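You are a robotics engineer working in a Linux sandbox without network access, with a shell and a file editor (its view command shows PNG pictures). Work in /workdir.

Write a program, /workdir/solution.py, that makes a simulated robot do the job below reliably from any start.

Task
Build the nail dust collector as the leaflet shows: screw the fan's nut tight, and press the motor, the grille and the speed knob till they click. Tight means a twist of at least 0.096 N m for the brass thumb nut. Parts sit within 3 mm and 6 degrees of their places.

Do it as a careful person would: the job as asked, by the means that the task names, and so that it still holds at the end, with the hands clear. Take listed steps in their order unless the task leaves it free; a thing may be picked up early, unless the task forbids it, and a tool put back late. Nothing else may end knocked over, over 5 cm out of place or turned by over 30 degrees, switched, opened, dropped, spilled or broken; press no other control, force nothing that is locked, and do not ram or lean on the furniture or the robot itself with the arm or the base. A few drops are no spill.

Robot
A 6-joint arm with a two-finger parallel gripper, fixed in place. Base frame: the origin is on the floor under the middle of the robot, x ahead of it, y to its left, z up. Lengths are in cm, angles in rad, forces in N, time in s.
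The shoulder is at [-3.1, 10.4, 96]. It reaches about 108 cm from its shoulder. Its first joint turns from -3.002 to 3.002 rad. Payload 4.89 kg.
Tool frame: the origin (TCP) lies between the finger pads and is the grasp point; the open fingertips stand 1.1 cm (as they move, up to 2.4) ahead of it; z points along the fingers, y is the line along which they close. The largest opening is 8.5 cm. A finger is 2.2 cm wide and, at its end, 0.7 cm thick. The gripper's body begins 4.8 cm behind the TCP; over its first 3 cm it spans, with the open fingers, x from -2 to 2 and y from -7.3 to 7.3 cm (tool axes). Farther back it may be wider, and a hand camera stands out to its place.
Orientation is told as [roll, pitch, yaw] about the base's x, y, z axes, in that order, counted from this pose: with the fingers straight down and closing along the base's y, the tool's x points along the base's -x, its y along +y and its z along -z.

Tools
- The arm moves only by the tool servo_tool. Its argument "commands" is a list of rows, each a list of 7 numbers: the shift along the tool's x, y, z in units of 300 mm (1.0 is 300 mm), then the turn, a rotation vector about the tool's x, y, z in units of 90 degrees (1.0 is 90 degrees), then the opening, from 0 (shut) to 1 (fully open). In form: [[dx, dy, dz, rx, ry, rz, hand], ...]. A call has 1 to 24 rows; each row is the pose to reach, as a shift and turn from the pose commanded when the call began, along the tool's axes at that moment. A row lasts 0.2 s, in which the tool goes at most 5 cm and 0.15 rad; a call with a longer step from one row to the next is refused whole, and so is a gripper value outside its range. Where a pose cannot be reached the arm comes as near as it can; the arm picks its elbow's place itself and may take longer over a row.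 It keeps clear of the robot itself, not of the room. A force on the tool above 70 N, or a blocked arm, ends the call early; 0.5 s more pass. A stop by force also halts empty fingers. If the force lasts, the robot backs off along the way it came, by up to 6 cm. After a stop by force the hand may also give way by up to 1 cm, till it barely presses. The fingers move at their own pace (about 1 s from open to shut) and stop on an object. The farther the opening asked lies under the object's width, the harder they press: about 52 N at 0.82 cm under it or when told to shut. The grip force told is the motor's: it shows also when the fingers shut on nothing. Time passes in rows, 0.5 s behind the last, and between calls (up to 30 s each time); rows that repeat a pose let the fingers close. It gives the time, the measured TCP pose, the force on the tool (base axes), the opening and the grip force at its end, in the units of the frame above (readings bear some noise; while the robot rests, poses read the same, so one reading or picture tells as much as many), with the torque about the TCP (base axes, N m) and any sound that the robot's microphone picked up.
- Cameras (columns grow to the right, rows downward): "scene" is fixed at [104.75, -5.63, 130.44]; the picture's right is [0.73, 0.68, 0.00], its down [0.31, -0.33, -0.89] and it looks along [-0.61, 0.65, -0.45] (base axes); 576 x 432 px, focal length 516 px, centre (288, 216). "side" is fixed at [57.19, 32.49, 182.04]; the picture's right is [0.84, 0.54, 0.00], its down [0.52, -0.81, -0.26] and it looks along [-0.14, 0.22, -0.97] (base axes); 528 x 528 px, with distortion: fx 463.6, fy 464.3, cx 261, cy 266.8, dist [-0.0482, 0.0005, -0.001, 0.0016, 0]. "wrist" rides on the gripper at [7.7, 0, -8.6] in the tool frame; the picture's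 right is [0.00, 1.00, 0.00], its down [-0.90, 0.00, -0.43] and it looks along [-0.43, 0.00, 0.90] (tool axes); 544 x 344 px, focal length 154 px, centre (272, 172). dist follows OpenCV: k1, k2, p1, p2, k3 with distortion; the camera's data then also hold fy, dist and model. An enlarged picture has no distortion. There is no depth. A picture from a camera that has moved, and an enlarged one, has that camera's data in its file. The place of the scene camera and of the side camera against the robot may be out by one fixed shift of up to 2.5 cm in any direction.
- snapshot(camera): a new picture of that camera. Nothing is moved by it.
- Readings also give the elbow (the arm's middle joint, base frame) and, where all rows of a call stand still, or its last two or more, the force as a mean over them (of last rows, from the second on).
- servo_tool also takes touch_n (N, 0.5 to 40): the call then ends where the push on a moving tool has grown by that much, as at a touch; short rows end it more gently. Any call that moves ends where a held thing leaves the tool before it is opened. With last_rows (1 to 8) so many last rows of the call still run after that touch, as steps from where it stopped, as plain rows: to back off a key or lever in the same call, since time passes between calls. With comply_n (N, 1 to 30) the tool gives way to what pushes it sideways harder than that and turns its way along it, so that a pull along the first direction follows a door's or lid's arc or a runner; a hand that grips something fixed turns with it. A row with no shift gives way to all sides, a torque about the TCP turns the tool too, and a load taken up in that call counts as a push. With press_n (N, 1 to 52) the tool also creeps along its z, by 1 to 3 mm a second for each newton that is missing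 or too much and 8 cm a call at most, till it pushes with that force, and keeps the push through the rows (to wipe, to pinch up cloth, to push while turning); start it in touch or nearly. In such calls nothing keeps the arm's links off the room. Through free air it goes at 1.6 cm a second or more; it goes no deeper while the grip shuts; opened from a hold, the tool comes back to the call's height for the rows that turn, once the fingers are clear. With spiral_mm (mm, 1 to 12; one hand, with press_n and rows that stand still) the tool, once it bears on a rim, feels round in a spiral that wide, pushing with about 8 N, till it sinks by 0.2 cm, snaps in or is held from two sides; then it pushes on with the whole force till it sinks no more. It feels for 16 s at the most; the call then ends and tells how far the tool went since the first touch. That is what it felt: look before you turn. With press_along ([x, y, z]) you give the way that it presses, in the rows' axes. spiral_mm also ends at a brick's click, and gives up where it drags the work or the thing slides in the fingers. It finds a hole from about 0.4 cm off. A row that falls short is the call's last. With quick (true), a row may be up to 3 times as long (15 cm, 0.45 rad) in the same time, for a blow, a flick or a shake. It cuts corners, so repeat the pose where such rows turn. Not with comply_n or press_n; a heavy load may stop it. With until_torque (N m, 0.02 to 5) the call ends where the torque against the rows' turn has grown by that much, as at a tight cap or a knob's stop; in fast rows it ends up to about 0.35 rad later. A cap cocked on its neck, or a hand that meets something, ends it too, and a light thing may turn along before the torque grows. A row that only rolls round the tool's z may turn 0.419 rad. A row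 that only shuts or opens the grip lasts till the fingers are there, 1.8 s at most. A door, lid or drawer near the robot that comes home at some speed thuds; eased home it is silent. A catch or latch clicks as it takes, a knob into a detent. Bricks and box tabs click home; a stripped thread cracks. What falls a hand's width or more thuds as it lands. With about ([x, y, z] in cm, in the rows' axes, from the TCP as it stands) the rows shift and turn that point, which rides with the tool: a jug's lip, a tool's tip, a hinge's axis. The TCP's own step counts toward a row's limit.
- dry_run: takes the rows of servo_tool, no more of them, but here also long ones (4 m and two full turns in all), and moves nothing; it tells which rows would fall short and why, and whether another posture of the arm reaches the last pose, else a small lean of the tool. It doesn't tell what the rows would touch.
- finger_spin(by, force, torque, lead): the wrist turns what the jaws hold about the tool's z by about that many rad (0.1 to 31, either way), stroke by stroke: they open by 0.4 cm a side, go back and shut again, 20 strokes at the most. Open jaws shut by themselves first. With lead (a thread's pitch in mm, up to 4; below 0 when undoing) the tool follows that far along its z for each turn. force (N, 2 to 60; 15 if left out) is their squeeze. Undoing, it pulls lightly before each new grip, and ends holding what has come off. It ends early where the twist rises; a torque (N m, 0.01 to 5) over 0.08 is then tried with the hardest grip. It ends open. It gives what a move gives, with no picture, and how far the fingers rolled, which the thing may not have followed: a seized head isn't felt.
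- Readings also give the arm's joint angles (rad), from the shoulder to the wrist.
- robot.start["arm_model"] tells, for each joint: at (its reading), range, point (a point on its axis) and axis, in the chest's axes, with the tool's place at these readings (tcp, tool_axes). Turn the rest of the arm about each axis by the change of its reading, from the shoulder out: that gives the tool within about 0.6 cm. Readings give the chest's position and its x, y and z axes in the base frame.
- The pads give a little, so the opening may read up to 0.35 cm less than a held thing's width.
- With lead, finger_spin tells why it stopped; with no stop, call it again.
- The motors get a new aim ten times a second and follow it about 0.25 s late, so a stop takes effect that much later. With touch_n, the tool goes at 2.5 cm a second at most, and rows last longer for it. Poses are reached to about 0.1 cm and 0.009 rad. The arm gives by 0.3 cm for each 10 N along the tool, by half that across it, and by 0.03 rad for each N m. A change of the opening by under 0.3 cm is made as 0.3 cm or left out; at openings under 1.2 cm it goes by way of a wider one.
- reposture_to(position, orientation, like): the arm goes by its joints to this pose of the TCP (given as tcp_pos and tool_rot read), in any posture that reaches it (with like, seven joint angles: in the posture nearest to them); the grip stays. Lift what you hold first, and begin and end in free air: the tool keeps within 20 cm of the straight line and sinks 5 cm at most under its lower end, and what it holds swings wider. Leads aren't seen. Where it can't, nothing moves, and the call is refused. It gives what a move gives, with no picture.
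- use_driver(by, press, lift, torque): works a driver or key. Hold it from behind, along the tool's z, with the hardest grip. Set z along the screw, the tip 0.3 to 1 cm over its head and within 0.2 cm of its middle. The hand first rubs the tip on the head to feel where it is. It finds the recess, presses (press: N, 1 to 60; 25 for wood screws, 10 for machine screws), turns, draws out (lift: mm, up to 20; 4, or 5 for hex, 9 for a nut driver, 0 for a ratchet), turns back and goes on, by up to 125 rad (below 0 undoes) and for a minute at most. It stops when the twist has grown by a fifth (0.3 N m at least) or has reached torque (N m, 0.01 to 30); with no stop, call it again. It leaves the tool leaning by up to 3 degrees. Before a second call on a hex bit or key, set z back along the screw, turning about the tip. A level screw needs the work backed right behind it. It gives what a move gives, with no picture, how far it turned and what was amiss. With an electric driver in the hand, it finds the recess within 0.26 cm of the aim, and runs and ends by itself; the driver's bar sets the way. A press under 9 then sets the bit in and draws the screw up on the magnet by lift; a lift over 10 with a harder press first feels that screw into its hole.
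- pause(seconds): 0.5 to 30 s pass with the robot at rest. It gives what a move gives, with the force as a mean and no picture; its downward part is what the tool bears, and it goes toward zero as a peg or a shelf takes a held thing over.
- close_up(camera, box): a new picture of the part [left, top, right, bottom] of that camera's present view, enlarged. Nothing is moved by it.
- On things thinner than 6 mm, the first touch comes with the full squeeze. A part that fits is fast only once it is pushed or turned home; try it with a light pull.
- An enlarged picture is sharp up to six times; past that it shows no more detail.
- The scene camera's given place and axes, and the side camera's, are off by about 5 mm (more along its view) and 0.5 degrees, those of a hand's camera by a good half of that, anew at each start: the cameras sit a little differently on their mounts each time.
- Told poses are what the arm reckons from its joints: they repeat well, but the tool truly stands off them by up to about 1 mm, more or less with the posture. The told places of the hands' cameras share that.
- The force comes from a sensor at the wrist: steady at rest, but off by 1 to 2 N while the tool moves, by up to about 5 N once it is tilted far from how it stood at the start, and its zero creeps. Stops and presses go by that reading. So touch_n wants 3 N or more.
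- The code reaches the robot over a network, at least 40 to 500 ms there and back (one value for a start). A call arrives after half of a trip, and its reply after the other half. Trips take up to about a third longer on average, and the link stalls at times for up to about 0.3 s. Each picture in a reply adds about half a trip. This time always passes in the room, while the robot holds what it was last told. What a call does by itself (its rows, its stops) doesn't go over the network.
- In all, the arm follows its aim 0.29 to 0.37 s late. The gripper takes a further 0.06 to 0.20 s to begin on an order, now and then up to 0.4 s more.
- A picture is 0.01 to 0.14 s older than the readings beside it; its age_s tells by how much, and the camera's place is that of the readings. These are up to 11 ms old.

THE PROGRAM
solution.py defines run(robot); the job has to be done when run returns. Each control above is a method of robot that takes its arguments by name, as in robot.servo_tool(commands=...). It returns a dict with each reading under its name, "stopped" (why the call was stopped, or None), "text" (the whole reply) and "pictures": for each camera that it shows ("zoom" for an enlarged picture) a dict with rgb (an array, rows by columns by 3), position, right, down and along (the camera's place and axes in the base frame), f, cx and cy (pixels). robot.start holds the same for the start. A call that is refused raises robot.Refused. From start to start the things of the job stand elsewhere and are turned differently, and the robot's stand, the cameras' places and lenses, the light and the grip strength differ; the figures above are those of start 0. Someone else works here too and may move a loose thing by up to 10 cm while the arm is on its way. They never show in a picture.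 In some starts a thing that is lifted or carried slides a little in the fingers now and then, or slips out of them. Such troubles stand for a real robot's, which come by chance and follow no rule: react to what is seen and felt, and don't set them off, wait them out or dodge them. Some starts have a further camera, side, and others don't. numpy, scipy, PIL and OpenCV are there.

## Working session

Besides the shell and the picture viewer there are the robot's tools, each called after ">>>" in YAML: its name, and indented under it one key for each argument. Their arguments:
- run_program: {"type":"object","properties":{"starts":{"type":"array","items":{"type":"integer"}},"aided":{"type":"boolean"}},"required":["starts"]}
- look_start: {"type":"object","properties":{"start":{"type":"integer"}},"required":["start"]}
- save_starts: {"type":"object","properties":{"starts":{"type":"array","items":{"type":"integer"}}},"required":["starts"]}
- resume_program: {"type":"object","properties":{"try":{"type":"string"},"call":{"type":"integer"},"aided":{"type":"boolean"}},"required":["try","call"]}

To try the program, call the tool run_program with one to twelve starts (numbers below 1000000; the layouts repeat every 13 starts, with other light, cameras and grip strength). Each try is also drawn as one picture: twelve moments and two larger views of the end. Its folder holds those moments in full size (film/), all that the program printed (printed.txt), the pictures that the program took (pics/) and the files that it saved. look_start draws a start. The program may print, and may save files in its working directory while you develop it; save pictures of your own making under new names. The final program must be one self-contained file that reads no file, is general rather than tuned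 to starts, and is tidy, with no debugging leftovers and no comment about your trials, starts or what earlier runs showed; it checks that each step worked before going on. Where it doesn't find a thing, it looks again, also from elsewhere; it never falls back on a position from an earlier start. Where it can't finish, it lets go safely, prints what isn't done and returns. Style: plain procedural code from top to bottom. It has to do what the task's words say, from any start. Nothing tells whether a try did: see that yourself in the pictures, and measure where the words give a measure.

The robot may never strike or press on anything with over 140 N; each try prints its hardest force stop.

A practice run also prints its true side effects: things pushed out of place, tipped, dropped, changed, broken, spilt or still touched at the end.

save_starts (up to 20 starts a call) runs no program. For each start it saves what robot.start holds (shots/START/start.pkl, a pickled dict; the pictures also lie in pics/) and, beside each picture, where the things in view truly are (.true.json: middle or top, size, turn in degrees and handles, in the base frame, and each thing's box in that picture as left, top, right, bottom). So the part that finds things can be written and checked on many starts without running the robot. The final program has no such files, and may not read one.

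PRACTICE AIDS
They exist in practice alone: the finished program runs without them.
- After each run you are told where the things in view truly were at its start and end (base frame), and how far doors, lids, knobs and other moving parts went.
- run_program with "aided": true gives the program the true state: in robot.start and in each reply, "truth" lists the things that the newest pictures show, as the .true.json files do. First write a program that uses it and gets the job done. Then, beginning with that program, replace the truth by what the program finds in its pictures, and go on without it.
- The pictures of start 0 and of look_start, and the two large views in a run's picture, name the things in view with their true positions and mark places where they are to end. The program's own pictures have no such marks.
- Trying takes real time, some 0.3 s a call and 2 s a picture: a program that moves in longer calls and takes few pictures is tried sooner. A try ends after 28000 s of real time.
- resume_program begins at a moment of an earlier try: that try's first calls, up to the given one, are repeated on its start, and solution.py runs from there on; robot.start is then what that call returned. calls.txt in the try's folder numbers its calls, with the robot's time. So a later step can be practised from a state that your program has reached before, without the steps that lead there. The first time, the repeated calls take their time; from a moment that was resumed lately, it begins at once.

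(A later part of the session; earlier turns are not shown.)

```bash
cd /workdir && cat src/d_vision.py src/e_finding.py
```

```text
# ---------------------------------------------------------------- pictures and edge fitting

CAMERA_MOUNT = pose((7.63, 0, -8.64), rot(y=-0.4447) @ rot(z=np.pi / 2))


def colours(rgb):
    level = np.log(cv2.GaussianBlur(rgb.astype(np.float32), (0, 0), 0.9) + 25)
    red, green, blue = level[..., 0], level[..., 1], level[..., 2]
    return np.dstack([(red + green + blue) / 6, red - blue, (red + blue) / 2 - green])


def view_of(picture):
    axes = np.array([picture["right"], picture["down"], picture["along"]]).T
    return {"camera": pose(picture["position"], Rotation.from_matrix(axes).as_matrix()), "f": picture["f"],
            "centre": np.array([picture["cx"], picture["cy"]]) - 0.5,
            "rgb": picture["rgb"], "colours": colours(picture["rgb"]), "blockers": []}


def camera_of(job, view):
    return view["tool"] @ job["mount"] if "tool" in view else view["camera"]


def project(job, view, points):
    seen = into(camera_of(job, view), points)
    return view["centre"] + view["f"] * seen[..., :2] / np.maximum(seen[..., 2:], 1e-3)


def sight_lines(job, view, pixels):
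    flat = (np.asarray(pixels, float) - view["centre"]) / view["f"]
    return np.concatenate([flat, np.ones_like(flat[..., :1])], -1) @ camera_of(job, view)[:3, :3].T


def photo(job, points):
    """A picture from the hand camera, enlarged so that it just holds the points."""
    lens = job["robot"].start["pictures"]["wrist"]
    size = np.array(lens["rgb"].shape[1::-1])
    whole = {"tool": job["tool"], "f": lens["f"], "centre": np.array([lens["cx"], lens["cy"]])}
    pixels = np.clip(project(job, whole, points), 0, size)
    half = size * np.clip((np.ptp(pixels, axis=0) / size).max(), 1 / 5.9, 1) / 2
    middle = np.clip((pixels.min(0) + pixels.max(0)) / 2, half, size - half)
    box = [int(round(value)) for value in (*(middle - half), *(middle + half))]
    view = view_of(job["robot"].close_up(camera="wrist", box=box)["pictures"]["zoom"])
    view["tool"] = pose(job["tool"][:3, 3], view["camera"][:3, :3] @ CAMERA_MOUNT[:3, :3].T)
    view["blockers"] = [(view["tool"], hand_model(job["width"]))]
    return view


def around(centre, radius, height=0.0):
    """Points that enclose an upright cylinder."""
    rim = circle(radius, 0)[0] + centre
    return np.vstack([rim, rim + height * UP])


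def slab_span(starts, ways, low, high):
    """Where lines enter and leave the space between two bounds."""
    ways = np.where(np.abs(ways) < 1e-9, 1e-9, ways)
    first, second = (low - starts) / ways, (high - starts) / ways
    return np.minimum(first, second), np.maximum(first, second)


def hidden(shape, points, eye, skin=0.02):
    """Which points the solids of a model hide from the eye."""
    ways, result = eye - points, np.zeros(len(points), bool)
    for low, high in shape["blocks"]:
        enter, leave = slab_span(points, ways, low + skin, high - skin)
        result |= np.maximum(enter.max(1), 0) < np.minimum(leave.min(1), 1)
    for radius, low, high, centre, _ in shape["drums"]:
        enter, leave = slab_span(points[:, 2], ways[:, 2], low + skin, high - skin)
        off, flat = points[:, :2] - centre, ways[:, :2]
        a, b = (flat ** 2).sum(1) + 1e-12, (off * flat).sum(1)
        root = np.sqrt(np.maximum(b * b - a * ((off ** 2).sum(1) - (radius - skin) ** 2), 0))
        result |= np.maximum(np.maximum(enter, (-b - root) / a), 0) < np.minimum(np.minimum(leave, (root - b) / a), 1)
    return result


def hidden_by_housing(housing, points, eye):
    points, eye = into(housing, points), into(housing, eye)
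    outside = hidden({"blocks": [HOUSING_BOX], "drums": []}, points, eye, 0.1)
    inside = np.zeros(len(points), bool)
    for z, radius in ((0, WELL_RADIUS - 0.15), (LEDGE, LEDGE_RADIUS - 0.1)):
        share = (z - points[:, 2:]) / np.maximum(eye[2] - points[:, 2:], 1e-6)
        inside |= (points[:, 2] < z - 0.2) & (length((points + share * (eye - points))[:, :2]) > radius)
    return np.where(length(points[:, :2]) < WELL_RADIUS, inside, outside)


def visible_edges(shape, eye):
    """Place, direction, way out and tone of the edge samples that face the eye, in the model's frame."""
    edges = shape["edges"]
    facing_a = ((eye - edges[:, :3]) * edges[:, 9:12]).sum(1) > 0
    facing_b = ((eye - edges[:, :3]) * edges[:, 12:15]).sum(1) > 0
    tones = np.where((facing_a & facing_b)[:, None], edges[:, 18:21], edges[:, 15:18])
    bulge = unit(np.cross(eye - edges[:, :3], edges[:, 3:6]))
    bulge *= edges[:, 21:] * np.sign((bulge * edges[:, 6:9]).sum(1, keepdims=True))
    rows = [np.hstack([edges[:, :3] + bulge, edges[:, 3:9], tones])[(facing_a | facing_b) & np.isfinite(tones[:, 0])]]
    for radius, low, high, centre, tone in shape["drums"]:
        toward = eye[:2] - centre
        spread = np.arccos(min(1, radius / max(length(toward), 1e-6)))
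        heights = np.linspace(low, high, int(4 + 2.5 * (high - low)))[1:-1]
        for side in (1, -1):
            out = heading(np.arctan2(toward[1], toward[0]) + side * spread)
            flank = np.tile([*(centre + radius * out[:2]), 0, *UP, *out, *tone], (len(heights), 1))
            flank[:, 2] = heights
            rows.append(flank)
    rows = np.vstack(rows)
    return rows[~hidden(shape, rows[:, :3], eye)]


def find_edges(view, pixels, normals, tones, reach):
    """Looks along the normals for the edge of each tone. Gives how far off it lies and how strong it is."""
    step = max(1.0, reach / 12)
    offsets = np.arange(-np.ceil(reach / step) - 2, np.ceil(reach / step) + 3) * step
    profile = 0
    for aside in (-1.5, 0, 1.5):
        spots = (pixels + aside * normals[:, ::-1] * (1, -1))[:, None] + offsets[:, None] * normals[:, None]
        profile = profile + cv2.remap(view["colours"], spots.astype(np.float32), None, cv2.INTER_LINEAR,
                                      borderMode=cv2.BORDER_REPLICATE) / 3
    change = (profile[:, 2:] - profile[:, :-2]) / 2
    strength = np.where(tones.any(1)[:, None], np.maximum((change * tones[:, None]).sum(2), 0), length(change))
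    inner, offsets = strength[:, 1:-1], offsets[2:-2]
    peaks = (inner >= strength[:, :-2]) & (inner > strength[:, 2:])
    merit = np.where(peaks, np.sqrt(inner), 0) * np.exp(-(offsets / reach) ** 2)
    row, best = np.arange(len(pixels)), merit.argmax(1)
    before, top, after = strength[row, best], strength[row, best + 1], strength[row, best + 2]
    fraction = np.clip(0.5 * (before - after) / np.minimum(before - 2 * top + after, -1e-9), -0.5, 0.5)
    return offsets[best] + step * fraction, np.where(merit.max(1) > 0, top, 0)


def match_edges(job, view, shape, frame, reach):
    """Compares a model with a picture. For each edge sample in view: its miss in pixels, its weight,
    and how it moves with the model's pose and with the camera's."""
    camera = camera_of(job, view)
    eye = camera[:3, 3]
    edges = visible_edges(shape, into(frame, eye))
    points = out_of(frame, edges[:, :3])
    pixels = project(job, view, points)
    keep = ((pixels > 3) & (pixels < np.array(view["rgb"].shape[1::-1]) - 4)).all(1)
    for other_frame, other in view["blockers"]:
        keep &= ~hidden(other, into(other_frame, points), into(other_frame, eye))
    if "housing" in job:
        keep &= ~hidden_by_housing(frame if shape is HOUSING else job["housing"], points, eye)
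    if keep.sum() < 4:
        return np.zeros(0), np.zeros(0), np.zeros((0, 12))
    edges, points, pixels = edges[keep], points[keep], pixels[keep]
    seen = into(camera, points)
    turn = frame[:3, :3].T @ camera[:3, :3]
    planes = np.cross(seen, edges[:, 3:6] @ turn)
    planes *= np.sign((planes * (edges[:, 6:9] @ turn)).sum(1) + 1e-12)[:, None]
    planes /= np.maximum(length(planes[:, :2]), 1e-9)[:, None]
    scale = view["f"] / seen[:, 2:]
    reach = max(2.5, reach * scale.mean())
    miss, strength = find_edges(view, pixels, planes[:, :2], edges[:, 9:], reach)
    weight = np.clip(strength / 0.012 - 0.5, 0, 1) / (1 + (miss / max(0.8, reach / 4)) ** 2)
    slope = planes * scale
    in_base = slope @ camera[:3, :3].T
    return miss, weight, np.hstack([in_base, np.cross(points - frame[:3, 3], in_base), -slope, np.cross(slope, seen)])


def fit(job, views, shape, frame, spread, reaches, mount_spread=None):
    """Fits a model's pose to pictures, looking ever less far for its edges. Spread tells how sure the first
    guess is (shifts and turns along the base's axes). With mount_spread, the camera's mount is fitted too.
    Gives the pose and the share of the edges that were found where they belong."""
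    sureness = 1 / np.maximum(np.r_[spread, mount_spread or [0] * 6], 1e-6) ** 2
    total, quality = np.zeros(12), 0.0
    for reach in reaches:
        normal, pull, found = np.diag(sureness), -sureness * total, []
        for view in views:
            miss, weight, slopes = match_edges(job, view, shape, frame, reach)
            found.append((weight > 0.1) * np.exp(-(miss / 2) ** 2))
            weight = weight * 30 / (30 + len(miss))
            normal, pull = normal + slopes.T @ (slopes * weight[:, None]), pull + slopes.T @ (miss * weight)
        step = np.linalg.solve(normal, pull)
        total += step
        frame = pose(frame[:3, 3] + step[:3], rot(*step[3:6]) @ frame[:3, :3])
        if mount_spread:
            job["mount"] = job["mount"] @ pose(step[6:9], rot(*step[9:]))
        found = np.concatenate(found)
        quality = found.sum() / max(len(found), 20)
    return frame, quality


# ---------------------------------------------------------------- finding the housing

COARSE = [0.8, 0.6, 0.4, 0.3, 0.2]
FINE = [0.3, 0.2, 0.14, 0.1, 0.07, 0.05]


def dark_rings(job, view):
    """Where the well would be for each dark outline that is a level circle on a bright ground."""
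    brightness, eye, centres = view["colours"][..., 0], camera_of(job, view)[:3, 3], []
    contrast = cv2.dilate(brightness, np.ones((25, 25), np.uint8)) - brightness
    for limit in (0.12, 0.2, 0.3, 0.42):
        for contour in cv2.findContours((contrast > limit).astype(np.uint8), cv2.RETR_LIST, cv2.CHAIN_APPROX_NONE)[0]:
            hull = cv2.convexHull(contour)[:, 0]
            lines = sight_lines(job, view, hull)
            if len(hull) < 12 or unit(lines)[:, 2].max() > -0.2:
                continue
            flat = lines[:, :2] / -lines[:, 2:]
            middle = np.linalg.lstsq(np.c_[2 * flat, np.ones(len(flat))], (flat ** 2).sum(1), rcond=None)[0][:2]
            radii = length(flat - middle)
            depth = WELL_RADIUS / radii.mean()
            centre = eye + depth * np.array([*middle, -1])
            if radii.std() < 0.07 * radii.mean() and 40 < centre[2] and length(centre[:2]) < 125:
                if all(length(centre - other) > 2 for other in centres):
                    centres.append(centre)
    return centres


def housing_in(job, view):
    """The pose of the housing in one picture, or None."""
    best, merit = None, 0.65
    level = view["colours"][..., 0]
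    for centre in dark_rings(job, view):
        rim = project(job, view, around(centre, WELL_RADIUS + 0.8)).astype(np.float32)
        if np.median(cv2.remap(level, rim[None], None, cv2.INTER_NEAREST)) < np.percentile(level, 99) - 0.25:
            continue
        for yaw in np.arange(24) * np.pi / 12:
            frame, quality = fit(job, [view], HOUSING_FACE, pose(centre, rot(z=yaw)), [3, 3, 3, 0, 0, 0.15],
                                 [1.2, 0.8, 0.5, 0.3])
            if quality > merit:
                best, merit = frame, quality
    return best


def hover(job, point, height, turn=0.0):
    """The tool pose with the fingers straight down, this high over a point or as near as the arm gets."""
    return within_reach(job, pose(point + height * UP, rot(z=bearing_of(job, point) + turn) @ FINGERS_DOWN), 2)


def wide_photo(job):
    return photo(job, out_of(job["tool"] @ job["mount"], [(-9, -9, 1), (9, 9, 1)]))


def housing_hints(job):
    """Rough poses of the housing, first from the fixed cameras, then from a sweep with the hand camera."""
    for camera in ("scene", "side"):
        if camera in job["robot"].start["pictures"]:
            yield housing_in(job, view_of(job["robot"].snapshot(camera=camera)["pictures"][camera]))
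    ahead, level = bearing_of(job, job["tool"][:3, 3]), max(job["tool"][2, 3], 108)
    for turn in (0, 0.4, -0.4, -0.8, 0.8):
        move(job, hover(job, job["arm"]["base"] * (1, 1, 0) + 58 * heading(ahead + turn), level))
        yield housing_in(job, wide_photo(job))


def feel_height(job):
    """Touches the housing's top with the shut fingers, and corrects its height and the camera's by what is felt."""
    job["grip"] = 0
    tool = hover(job, out_of(job["housing"], FLAT_SPOT), tip_reach(0))
    move(job, shifted(tool, 3.5 * UP))
    move(job, shifted(tool, 2 * UP), pace=0.5)
    touched = not move(job, shifted(tool, -2 * UP), pace=0.25, touch_n=4)
    error = job["tool"][2, 3] - tool[2, 3]
    job["housing"], job["mount"] = shifted(job["housing"], error * UP), shifted(job["mount"], -error * UP)
    move(job, shifted(job["tool"], 4 * UP), pace=1)
    return touched


def find_housing(job):
    """Finds the housing, and measures it and the camera's mount by turning the hand over the well."""
    for hint in housing_hints(job):
        if hint is None:
            continue
        over = hover(job, hint[:3, 3], 17)
        move(job, pose((*over[:2, 3], max(over[2, 3], job["tool"][2, 3])), over[:3, :3]), over)
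        frame = housing_in(job, photo(job, around(hint[:3, 3], 17)))
        if frame is None:
            continue
        views = []
        for height, turn, radius in ((13, 0.8, 12), (13, -0.8, 12), (5, -1.5, 7.5), (5, 0, 7.5), (5, 1.5, 7.5)):
            move(job, hover(job, frame[:3, 3], height, turn))
            views.append(photo(job, around(frame[:3, 3], radius)))
        job["housing"] = frame
        job["housing"], quality = fit(job, views, HOUSING, frame, [1, 1, 1, 0, 0, 0.05], COARSE + FINE,
                                      mount_spread=[0.3, 0.3, 0.3, 0.01, 0.01, 0.01])
        if quality > 0.6 and feel_height(job):
            return True
        del job["housing"]
        job["mount"], job["grip"] = CAMERA_MOUNT, FULL_OPENING
    return False


# ---------------------------------------------------------------- finding the parts

SURVEYS = (((-21, -11, 17), (0, -12, 17), (21, -11, 17)),
           ((27, -17, 22), (16, 4, 20), (0, 5, 15), (-16, 4, 20), (-27, -17, 22)))
CELL = 0.25
GRID = np.dstack(np.meshgrid(np.arange(-46, 46, CELL), np.arange(-27.25, LEAFLET_FOOT, CELL)))
SPOTS = GRID.reshape(-1, 2)

# Colours against the board's, with their spreads.
GROUND = ((0.04, 0, 0), (0.25, 0.12, 0.06))
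UNCHANGED = ((0, 0, 0), (0.08, 0.1, 0.06))
COPPER = ((0, 0.3, 0.03), (0.2, 0.1, 0.06))

# Each part's colour against the board's, its spread, and rings (inner and outer radius, weight) that tell
# where the colour is and is not. The large parts come first.
LOOKS = {
    "wheel": ((0.09, -0.95, 0), (0.3, 0.3, 0.2), [(0, 5.2, 1), (5.8, 7, -1)]),
    "filter": ((-0.03, -0.48, -0.34), (0.2, 0.2, 0.12), [(0, 1.7, 1), (5.6, 6.2, 0.5), (2.6, 5, -1)]),
    "grille": ((0.06, 0.12, 0.1), (0.25, 0.15, 0.05), [(0, 6.5, 1), (7, 8, -1)]),
    "pad": ((0.2, -0.08, 0.24), (0.2, 0.15, 0.07), [(0, 7.5, 3), (7.8, 9, -3)]),
    "guard": ((-0.3, -0.3, 0.04), (0.13, 0.13, 0.08), [(0, 1.2, 0.4), (5.4, 6, 1), (6.4, 7.2, -1)]),
    "nut": ((0, 0.55, -0.2), (0.3, 0.2, 0.1), [(0, 1.1, 1), (1.7, 2.6, -1)]),
    "knob": ((-0.27, -0.31, 0.03), (0.11, 0.1, 0.08), [(0, 1.1, 1), (1.7, 2.6, -1)]),
    "motor": ((-0.12, -0.25, 0.03), (0.35, 0.13, 0.08), [(0, 1.7, 1), (2.8, 3.8, -1)]),
}


def survey_views(job, stations):
    """Pictures of the board and the table round it, with the hand at these places over the housing's frame."""
    views, job["grip"] = [], FULL_OPENING
    for station in stations:
        point = out_of(job["housing"], station)
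        turn = wrap(np.arctan2(job["housing"][1, 1], job["housing"][0, 1]) - bearing_of(job, point))
        travel(job, hover(job, point, 0, np.clip(turn, -2.3, 2.3)))
        field = [(station[0] + x, y, -6) for x in (-26, 26) for y in (-30, 14)]
        views.append(photo(job, out_of(job["housing"], field)))
    return views


def ground_level(job, spots):
    """The height of what lies under these spots of the housing's frame."""
    on_board = box_gap(spots, *job["board"][:, :2]) < 0
    level = np.where(box_gap(spots, *HOUSING_BOX[:, :2]) < 0, 0, job["board"][on_board.astype(int), 2])
    level = np.where(box_gap(spots, *RECESS_BOX[:, :2]) < 0, RECESS_BOX[0, 2], level)
    covers = [PARTS[name] for name in job["fitted"] if name in DISCS]
    filled = max([WELL_FLOOR] + [part["seat"][2] + part["rim"] for part in covers])
    return np.where(length(spots) < LEDGE_RADIUS, filled, level)


def colour_map(job, view):
    """The colours just over the spots of the grid, less the board's own, and which of them the picture shows."""
    local = np.c_[SPOTS, ground_level(job, SPOTS) + 0.9]
    points, eye = out_of(job["housing"], local), camera_of(job, view)[:3, 3]
    pixels = project(job, view, points)
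    seen = ((pixels > 0) & (pixels < np.array(view["rgb"].shape[1::-1]) - 1)).all(1)
    seen &= ~hidden_by_housing(job["housing"], points, eye)
    for frame, shape in view["blockers"]:
        seen &= ~hidden(shape, into(frame, points), into(frame, eye))
    column, row = np.where(seen[:, None], pixels + 0.5, 0).astype(int).T
    found = view["colours"][row, column]
    return found - np.median(found[seen & (np.abs(local[:, 2] - job["board"][1, 2] - 0.9) < 0.1)], 0), seen


def likeness(maps, colour, spread):
    """How like a colour each spot of the grid is, as a mean over the pictures that show it."""
    total = sum(seen * np.exp(-length((found - colour) / spread) ** 2 / 2) for found, seen in maps)
    return total / np.maximum(sum(seen for _, seen in maps), 1)


def ring_sum(values, rings):
    """The means of the values in these rings round each spot of the grid, weighted and summed."""
    radius = length(np.dstack(np.mgrid[-40:41, -40:41]) * CELL)
    masks = [((inner <= radius) & (radius < outer), weight) for inner, outer, weight in rings]
    kernel = sum(mask * weight / mask.sum() for mask, weight in masks)
    return cv2.filter2D(values.reshape(GRID.shape[:2]), -1, kernel, borderType=cv2.BORDER_CONSTANT).ravel()


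def colour_merit(maps, name):
    """How much the colours round each spot of the grid look like this part."""
    colour, spread, rings = LOOKS[name]
    merit = ring_sum(likeness(maps, colour, spread), rings)
    if name == "motor":
        merit *= 8 * np.sqrt(np.abs(ring_sum(likeness(maps, *COPPER), [(0, 2, 1)])))
    return merit


def change_merit(job, maps, earlier_maps, size):
    """How surely something of this size has turned up at each spot of the grid. Fitted parts do not count."""
    changes = [(found - earlier, seen & shown) for (found, seen), (earlier, shown) in zip(maps, earlier_maps)]
    known = np.any([seen for _, seen in changes], 0) & (length(SPOTS) > 7.5 * bool(job["fitted"]))
    new = known * (1 - likeness(changes, *UNCHANGED)) * (1 - likeness(maps, *GROUND))
    return ring_sum(new, [(0, size, 1), (size + 1, size + 2, -0.5)])


def best_spots(job, name, merit, least):
    """Up to three spots where the merit peaks, with their merit. Those under other loose parts count less."""
    points = out_of(job["housing"], np.c_[SPOTS, ground_level(job, SPOTS) + 0.9])
    for other, frame in job["places"].items():
        if other != name and other not in job["fitted"]:
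            merit = merit * np.where(part_gap(other, frame, points) < 0.5, 0.3, 1)
    best = []
    for _ in range(3):
        best.append((SPOTS[merit.argmax()], merit.max()))
        merit = np.where(length(SPOTS - best[-1][0]) < PARTS[name]["half"][0] + 2, -1, merit)
    return [(spot, value) for spot, value in best if value > least * max(best[0][1], 0.05)]


def attitudes(name):
    """The ways in which a part is apt to stand, lean or lie."""
    def round_about(count, tilt, roll=0.0):
        return [rot(z=2 * np.pi * step / count) @ rot(y=tilt) @ rot(z=roll) for step in range(count)]
    return {"motor": round_about(12, 0)[:3] + round_about(12, np.pi / 2) + round_about(12, 1.7, np.pi / 4),
            "nut": round_about(1, 0) + round_about(6, 0.65) + round_about(8, np.pi / 2)[:4],
            "knob": round_about(1, 0) + round_about(8, np.pi / 2)[:4],
            "pad": round_about(24, 0)[:12] + round_about(24, np.pi)[:12]}.get(name, round_about(1, 0))


def refit(job, name, views, frame, shift, turn, reaches=FINE):
    """Fits a part that lies within about this shift and turn of a pose."""
    return fit(job, views, MODELS[name], frame, [shift] * 3 + [turn] * 3, reaches)


def refit_at_rest(job, name, views, frame, shift, turn, reaches=FINE):
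    """The same, but a fit in the ground, in the air or on the leaflet is worth nothing."""
    frame, quality = refit(job, name, views, frame, shift, turn, reaches)
    outline = into(job["housing"], out_of(frame, part_points(name)))
    points = np.vstack([outline.mean(0), outline])
    heights = points[:, 2] - ground_level(job, points[:, :2])
    sunk = heights[0] < min(PARTS[name]["height"] / 2, *PARTS[name]["half"]) - 1.15
    aloft = heights.min() > 2.7 and name not in DISCS
    return frame, 0.0 if sunk or aloft or points[0, 1] > LEAFLET_FOOT else quality


def levelled(job, name, views, frame, quality):
    """A part that seems to stand nearly level is taken to be level, if that fits about as well."""
    if slant(frame) > 0.16:
        return frame
    middle = pose(middle_of(name, frame))
    level = middle @ pose(axes=rot(*-tilt_to(frame[:3, 2]))) @ inverse(middle) @ frame
    level, level_quality = fit(job, views, MODELS[name], level, [0.2, 0.2, 0.2, 0, 0, 0.05], FINE)
    return level if level_quality > quality - 0.12 else frame


def resting_pose(job, name, spot, axes):
    """The pose of a part that has these axes and touches the ground, with its middle over a spot."""
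    place = spot - axes[:2, 2] * PARTS[name]["height"] * 0.4
    outline = part_points(name) @ axes.T
    return job["housing"] @ pose((*place, (ground_level(job, place + outline[:, :2]) - outline[:, 2]).max()), axes)


def middle_of(name, frame):
    return out_of(frame, 0.4 * PARTS[name]["height"] * UP)


def overturned(name, frame):
    """The pose of a part that takes up the same room with its ends swapped."""
    return frame @ pose(PARTS[name]["height"] * UP, rot(x=np.pi))


def which_way_up(job, name, views, frame, expected):
    """The nut and the knob have the same outline at both ends, and are taken to point as expected.
    But a standing knob tells its underside by its bore."""
    if name == "knob" and not lies_on_side(name, frame):
        upright = frame if frame[2, 2] > 0 else overturned(name, frame)
        bore_on_top = fit(job, views, KNOB_BORE, upright, [0.03] * 3 + [0] * 3, [0.06, 0.05, 0.05])[1] > 0.35
        return overturned(name, upright) if bore_on_top else upright
    swapped = name in ("nut", "knob") and frame[:3, 2] @ expected[:3, 2] < -0.5
    return overturned(name, frame) if swapped else frame


def best_fits(tries, count):
    return sorted(tries, key=lambda result: -result[1])[:count]


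def recognise(job, name, views, spot):
    """The pose of a part that lies in a usual way near a spot of the housing's frame, and the fit's quality."""
    tries = [fit(job, views, MODELS[name], resting_pose(job, name, spot, axes), [1, 1, 0.3, 0.1, 0.1, 0.2],
                 [1.2] + COARSE) for axes in attitudes(name)]
    return best_fits([refit_at_rest(job, name, views, frame, 0.5, 0.15, COARSE[2:] + FINE)
                      for frame, _ in best_fits(tries, 4)], 1)[0]


def recognise_fallen(job, name, views, spot, hints=()):
    """The same for a part that may have come to rest in any way. Tries many poses, and varies the best ones
    and those that are hinted at."""
    random, size, tries = np.random.default_rng(0), PARTS[name]["half"][0], []
    tilts = (0, 0, 0.3, 0.6, 0.9, 1.2) if size > 4 else (0, 0.6, 1.3, np.pi / 2, np.pi / 2, 1.9)
    for tilt in tilts * 40:
        axes = rot(z=random.uniform(0, 2 * np.pi)) @ rot(y=tilt) @ rot(z=random.uniform(0, 2 * np.pi))
        guess = resting_pose(job, name, spot + random.normal(0, 0.4 + 0.25 * size, 2), axes)
        tries.append(refit_at_rest(job, name, views, guess, 1, 0.2, [1.2, 0.8, 0.6, 0.4, 0.3]))
    for _ in range(2):
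        tries = best_fits(tries, 8)
        for frame in [frame for frame, _ in tries] * 5 + list(hints) * 25:
            guess = frame @ pose(random.normal(0, 0.5, 3), rot(*random.normal(0, 0.15, 3)))
            tries.append(refit_at_rest(job, name, views, guess, 1, 0.2, COARSE))
    return best_fits([refit_at_rest(job, name, views, frame, 0.5, 0.15) for frame, _ in best_fits(tries, 4)], 1)[0]


def usual_poses(job, name, views, maps):
    """The poses in which a part seems to lie in a usual way on the bare board or table, the likeliest first."""
    size = PARTS[name]["half"][0]
    merit = colour_merit(maps, name) * (0.1 + ring_sum(likeness(maps, *GROUND), [(size + 1, size + 2, 1)]))
    found = [(*recognise(job, name, views, spot), value) for spot, value in best_spots(job, name, merit, 0.4)]
    return [frame for frame, quality, _ in sorted(found, key=lambda item: -item[1] - item[2]) if quality > 0.3]


def fallen_poses(job, name, views, maps, earlier_maps, near):
    """The poses that a part may have taken in a fall near a spot: where its colour shows or something is new."""
    nearness = np.exp(-(length(SPOTS - near) / 16) ** 2)
    change = change_merit(job, maps, earlier_maps, PARTS[name]["half"][0]) * nearness ** 0.4
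    spots = best_spots(job, name, colour_merit(maps, name) * nearness, 0) + best_spots(job, name, change, 0.5)
    found = [best_fits([recognise(job, name, views, spot), recognise_fallen(job, name, views, spot)], 1)[0]
             for spot, _ in spots]
    frames = []
    for frame, _ in best_fits(found, len(found)):
        if all(length(middle_of(name, frame) - middle_of(name, other)) > 1.5 for other in frames):
            frames.append(frame)
    return frames


def survey(job, stations, wanted, near):
    """Looks over the board and notes where each loose part lies. Yields the possible poses of the wanted part."""
    views = survey_views(job, stations)
    maps = [colour_map(job, view) for view in views]
    earlier_maps, poses = job["first maps"].setdefault(stations, maps), {}
    for name in LOOKS:
        if name not in job["fitted"]:
            poses[name] = usual_poses(job, name, views, maps)
            if poses[name]:
                job["places"][name] = poses[name][0]
    yield from poses[wanted]
    yield from fallen_poses(job, wanted, views, maps, earlier_maps, near)
```

```bash
cd /workdir && cat src/f_planning.py
```

```text
# ---------------------------------------------------------------- choosing grips

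SPARE_OPENING = 1.2
MOTOR_BODY, SHAFT_GRIP, SHAFT_WIDTH = 1.89, 3.25, 0.8
UPSIDE_DOWN = 2.3

# How far the fingertips reach beyond the middle of a grip, how far they stand aside, and how much less they open.
BITES = ((0.6, 0, 0), (0.6, 0.4, 0), (0.6, -0.4, 0), (0.25, 0, 0), (0.2, 0, 0.6), (0.2, 0.7, 0.6), (0.2, -0.7, 0.6))


def hand_points(width):
    """Points on the outside of the hand, in tool axes. The first eighteen are the fingers' ends."""
    half, tip = width / 2, tip_reach(width)
    back = np.r_[0, 0.65, np.arange(1.5, 12, 0.7)]
    levels = (0, 0.65, 3.5, 4.3, 8.6 + 0.2 * width)
    breadth = np.interp(back, levels, (half + 0.75, half + 1.45, half + 1.45, half + 3.2, 6.3 + width / 10))
    depth = np.interp(back, (3.5, 4.3, 6), (1.1, 1.4, 2))
    tips = [(x, y, tip) for x in (-1.1, 0, 1.1) for y in (-half, half)]
    sides = [(x * d, y * b, tip - h) for h, d, b in zip(back, depth, breadth) for x in (-1, 0, 1) for y in (-1, 1)]
    boxes = [(x, y, z) for x in (-5.5, 7.0, 8.8, 10.5) for y in (-2, 0, 2) for z in (-8.0, -12.4)]
    return np.vstack([tips, sides, boxes, circle(3.9, -9.9)[0][::3], circle(4.2, -16)[0][::3]])


def part_points(name, margin=0.0):
    """Points that enclose a part, in its own frame."""
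    half, height = np.add(PARTS[name]["half"], margin), PARTS[name]["height"]
    if len(half) == 1:
        return around(np.zeros(3), half[0], height)
    return np.array([(x * half[0], y * half[1], z) for x in (-1, 1) for y in (-1, 1) for z in (0, height)])


def box_gap(points, low, high):
    beyond = np.maximum(low - points, points - high)
    return length(np.maximum(beyond, 0)) + np.minimum(beyond.max(1), 0)


def part_gap(name, frame, points):
    """How far points are from the outline of a part. A disc is a low rim with a hub."""
    part, points = PARTS[name], into(frame, points)
    if len(part["half"]) == 2:
        return box_gap(points, -np.array([*part["half"], 0]), np.array([*part["half"], part["height"]]))
    points = np.stack([length(points[:, :2]), points[:, 2]], 1)
    tiers = (part["half"][0], part["rim"]), (part["width"] / 2, part["height"])
    return np.min([box_gap(points, np.array([-radius, 0]), np.array([radius, top])) for radius, top in tiers], 0)


def room_gap(job, points, skip):
    """How far points are from the housing, the other parts and the space behind them, where the leaflet stands."""
    local = into(job["housing"], points)
    well = np.where(local[:, 2] > LEDGE, WELL_RADIUS, LEDGE_RADIUS) - length(local[:, :2])
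    gaps = [np.max([box_gap(local, *HOUSING_BOX), well, -box_gap(local, *RECESS_BOX)], 0),
            np.maximum(LEAFLET_FOOT + 0.25 * local[:, 2] - local[:, 1], local[:, 2] - 21),
            box_gap(local, *PIN_BOX)]
    for name, frame in job["places"].items():
        if name != skip and (name not in job["fitted"] or name in ("grille", "knob")):
            gaps.append(part_gap(name, frame, points))
    return np.min(gaps, 0)


def floor_gap(job, points):
    """How far points are from the board and the table."""
    local = into(job["housing"], points)
    return np.minimum(box_gap(local, *job["board"]), local[:, 2] - job["board"][0, 2])


def effort(job, tool, outline, skip):
    """How awkward a tool pose is: infinite where the arm cannot get there or the hand has no room."""
    stance = posture(job, tool)
    if stance["spare"] < 1.5 or abs(stance["roll"]) > 2.7 or stance["bend"] < 0.55:
        return np.inf
    points = np.vstack([out_of(tool, outline), stance["links"]])
    room, floor = room_gap(job, points, skip), floor_gap(job, points)
    gap = min(room[:-3].min(), floor[18:-3].min(), room[-3:].min() - 7.5, floor[-3:].min() - 7.5)
    if gap < 0.25 or floor[:18].min() < 0.12:
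        return np.inf
    return 0.1 * stance["roll"] ** 2 + 1 / gap + 1 / stance["spare"] + (1 - stance["bend"])


def grip_pose(point, width, beyond, yaw, lean, roll=0.0):
    """A hand whose fingertips reach a little beyond a point. A positive lean lowers the camera."""
    axes = rot(z=yaw) @ rot(x=roll) @ rot(y=-lean) @ FINGERS_DOWN
    return pose(point + (beyond - tip_reach(width)) * axes[:, 2], axes)


def fitting_grips(name, frame):
    """Grips over a part's top with which it can be fitted, as (awkwardness, tool pose, width).
    The pad is taken near an end, where the fingers have room beside the grille."""
    part, grips = PARTS[name], []
    yaws = (0, np.pi) if name == "pad" else np.arange(24) * np.pi / 12
    most = {"motor": 0, "nut": 0, "wheel": 1, "pad": 2}.get(name, 6)
    offsets = {"nut": [(0, 0), (0, 0.15), (0, 0.3)], "pad": [(-5.1, 0), (5.1, 0)]}.get(name, [(0, 0)])
    for lean in sorted(0.12 * np.arange(-most, most + 1), key=abs):
        sine = abs(np.sin(lean))
        for aside, higher in offsets:
            point = np.array([aside, 0, part["tips"] + higher + 1.1 * sine + 0.8 * sine * np.cos(lean)])
            grips += [(5 * (sine + higher), frame @ grip_pose(point, part["width"], 0.8 * sine, yaw, lean),
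                       part["width"]) for yaw in yaws]
    return grips


def lies_on_side(name, frame):
    return PARTS[name]["half"][0] < 4 and 0.9 < slant(frame) <= UPSIDE_DOWN


def lying_frame(frame):
    """A frame whose x runs along the axis of a lying part, and whose y is level."""
    return pose(frame[:3, 3], rot(z=np.arctan2(frame[1, 2], frame[0, 2])) @ rot(y=slant(frame) - np.pi / 2))


def upending_grips(name, frame):
    """Grips of a part that lies on its side, leaning toward its top so that it can be stood up.
    The fingertips' corners stay clear of the ground both before and after."""
    part, frame, grips = PARTS[name], lying_frame(frame), []
    before, after = (0.45, part["tips"]) if name == "motor" else (0.2, 0.2)
    for yaw, way in ((np.pi, 1), (0, -1)):
        for lean in (0.5, 0.58, 0.66, 0.9, 1.0):
            point = np.array([after + 1.1 * np.cos(lean), 0, before - part["half"][0] + 1.1 * np.sin(lean)])
            grips.append((2 * (lean > 0.7), frame @ grip_pose(point, part["width"], 0, yaw, way * lean), part["width"]))
    return grips


def end_grips(name, frame):
    """Grips of the overturned pad that lean out over one of its ends, so that it can be swung end over end."""
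    width, point = PARTS[name]["width"], np.array([4.5, 0, 1.3])
    return [(0, overturned(name, frame) @ pose(axes=rot(z=end)) @ grip_pose(point, width, 0, yaw, lean), width)
            for end in (0, np.pi) for yaw, lean in ((np.pi, 1.0), (0, -1.0))]


def clears_body(motor, tool):
    """Whether fingers that come down on the motor's shaft pass its body."""
    edges = out_of(tool, [(x, 0, tip_reach(SHAFT_WIDTH) - back) for back in (0, 2) for x in (-1.1, 1.1)])
    return into(motor, np.vstack([edges, edges[:2] + 1.5 * UP]))[:, 2].min() > MOTOR_BODY + 0.15


def shifting_grips(name, frame):
    """Any grips that are good enough to take a part out of a tight spot.
    The motor may also be taken by its shaft, or by the two faces of its body."""
    part, yaws = PARTS[name], (0, np.pi) if name == "pad" else np.arange(12) * np.pi / 6
    if lies_on_side(name, frame):
        base = lying_frame(frame)
        holds = [(4 * abs(np.sin(2 * yaw)) + abs(np.sin(yaw)), (0.46 * part["height"], 0, 0), yaw,
                  part["width"] * abs(np.cos(yaw)) + part["height"] * abs(np.sin(yaw))) for yaw in yaws]
        others = [(4, (SHAFT_GRIP, 0, 0), yaw, SHAFT_WIDTH) for yaw in (0, np.pi)]
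        others += [(3, (MOTOR_BODY / 2, 0, 1.15), yaw, MOTOR_BODY) for yaw in (np.pi / 2, -np.pi / 2)]
    else:
        base = frame
        holds = [(0, (0, 0, part["tips"] + 0.6), yaw, part["width"]) for yaw in yaws]
        others = [(4, (0, 0, SHAFT_GRIP), yaw, SHAFT_WIDTH) for yaw in yaws]
    leans, rolls = ((0,), (0,)) if name in DISCS else (0.3 * np.arange(-2, 3), 0.16 * np.arange(-3, 4))
    grips = []
    for (cost, point, yaw, width), lean, roll, (beyond, aside, narrower) in itertools.product(
            holds + others * (name == "motor"), leans, rolls, BITES):
        tool = base @ grip_pose(point + aside * heading(yaw), width, beyond, yaw, lean, roll)
        cost += 1.5 * abs(lean) + 2 * abs(roll) + 3 * (0.6 - beyond) + abs(aside) + 3 * narrower
        if width != SHAFT_WIDTH or clears_body(frame, tool):
            grips.append((cost, tool, width - narrower))
    return grips


def seats(job, name):
    """The poses that a part may have when it is fitted."""
    part = PARTS[name]
    return [job["housing"] @ pose(part["seat"], rot(z=2 * np.pi * way / part["ways"])) for way in range(part["ways"])]


def rests(job, name, axes):
    """Poses on free spots of the board, with these axes turned about the vertical in all ways."""
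    (left, front, _), (right, back, top) = job["board"]
    outline = part_points(name) @ axes.T
    middle = outline.mean(0) * (1, 1, 0)
    reach = min(length((outline - middle)[:, :2]).max(), 6.5)
    spots = out_of(job["housing"], [(x, y, top - outline[:, 2].min())
                                    for x in np.arange(left + reach + 1, right - reach - 1, 2)
                                    for y in np.arange(front + reach + 1, back - reach - 1, 2)])
    flat = into(job["housing"], spots)[:, :2]
    room = np.minimum(room_gap(job, spots, name), box_gap(flat, *HOUSING_BOX[:, :2])) - reach
    inland = -box_gap(flat, *job["board"][:, :2])
    merit = np.minimum(room, 7) + 0.7 * np.minimum(inland, 7) - 0.5 * np.maximum(length(spots[:, :2]) - 80, 0)
    chosen = []
    for index in np.argsort(-merit):
        if room[index] > 1.5 and len(chosen) < 10 and all(length(spots[index] - spot) > 3.5 for spot in chosen):
            chosen.append(spots[index])
    return [pose(spot, rot(z=yaw)) @ pose(-middle, axes) for spot in chosen for yaw in np.arange(12) * np.pi / 6]


def best_goal(job, name, held, width, goals):
    """Among the poses that a held part may be put in, the one that suits the arm best, and its awkwardness."""
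    outline, back = hand_points(width + 0.9), inverse(held)
    costs = [effort(job, goal @ back, outline, name) for goal in goals]
    return (goals[np.argmin(costs)], min(costs)) if goals else (None, np.inf)


def best_grip(job, name, frame, grips, goals):
    """The grip with which a part is best taken to one of the goals, as (tool pose, width), or None.
    After grips that have missed, the choice is varied."""
    outlines = {width: hand_points(width + SPARE_OPENING) for width in {grip[2] for grip in grips}}
    costs = [cost + 3 * abs(tool[2, 1]) + effort(job, tool, outlines[width], name) for cost, tool, width in grips]
    costs += np.random.default_rng(job["misses"]).uniform(0, min(job["misses"], 3), len(costs))
    best, least = None, np.inf
    for index in np.argsort(costs)[:120]:
        if costs[index] + 1.0 >= least:
            break
        _, tool, width = grips[index]
        total = costs[index] + best_goal(job, name, inverse(tool) @ frame, width, goals)[1]
        if total < least:
            best, least = (tool, width), total
    return best


def least_effort(job, name, grips):
    outline = hand_points(PARTS[name]["width"] + SPARE_OPENING)
    return min(effort(job, tool, outline, name) for _, tool, _ in grips)


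def handy_rests(job, name, axes, next_grips):
    """The free poses with these axes in which the arm takes the part most easily with its next grip."""
    free = rests(job, name, axes)
    costs = [least_effort(job, name, next_grips(name, rest)[1:2]) for rest in free]
    return [rest for rest, cost in zip(free, costs) if cost < max(1, min(costs) + 0.3)]


def righting_steps(job, name, frame):
    """The steps for a part that is upside down. The pad is set on one end at a slope, from where it tips onto
    its base. A small part is laid on its side."""
    upright, free = overturned(name, frame), rests(job, name, rot(x=np.pi))
    if name == "pad":
        yield end_grips(name, frame), rests(job, name, rot(y=0.95)) + rests(job, name, rot(y=-0.95)), False
        free = handy_rests(job, name, rot(x=np.pi), end_grips)
    elif name not in DISCS and slant(upright) < 0.15:
        sides = [pose(upright[:3, 3], rot(z=yaw) @ rot(y=0.01)) for yaw in np.arange(24) * np.pi / 12]
        side = min(sides, key=lambda side: least_effort(job, name, upending_grips(name, side)))
        axes = lying_frame(side)[:3, :3].T @ frame[:3, :3]
        yield upending_grips(name, side), handy_rests(job, name, axes, upending_grips), False
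    yield shifting_grips(name, upright), free, False


def next_steps(job, name):
    """The steps that bring a loose part nearer to its seat, the most direct first, as (grips, goals, to the seat).
    A part on its side is stood up, and one that stands is fitted.
    Where the hand has no room for that, the part is first taken to a free spot."""
    frame = job["places"][name]
    if slant(frame) > UPSIDE_DOWN:
        yield from righting_steps(job, name, frame)
    elif lies_on_side(name, frame):
        yield upending_grips(name, frame), rests(job, name, np.eye(3)), False
        axes = lying_frame(frame)[:3, :3].T @ frame[:3, :3]
        yield shifting_grips(name, frame), handy_rests(job, name, axes, upending_grips), False
    else:
        yield fitting_grips(name, frame), seats(job, name), True
        free = handy_rests(job, name, np.eye(3), fitting_grips) if name == "pad" else rests(job, name, np.eye(3))
        yield shifting_grips(name, frame), free, False


def plan(job, name):
    """The first of these steps for which there is a grip, as (grip, goals, to the seat). The grip may be None."""
    for grips, goals, to_seat in next_steps(job, name):
        grip = best_grip(job, name, job["places"][name], grips, goals)
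        if grip is not None:
            return grip, goals, to_seat
    return None, [], False
```

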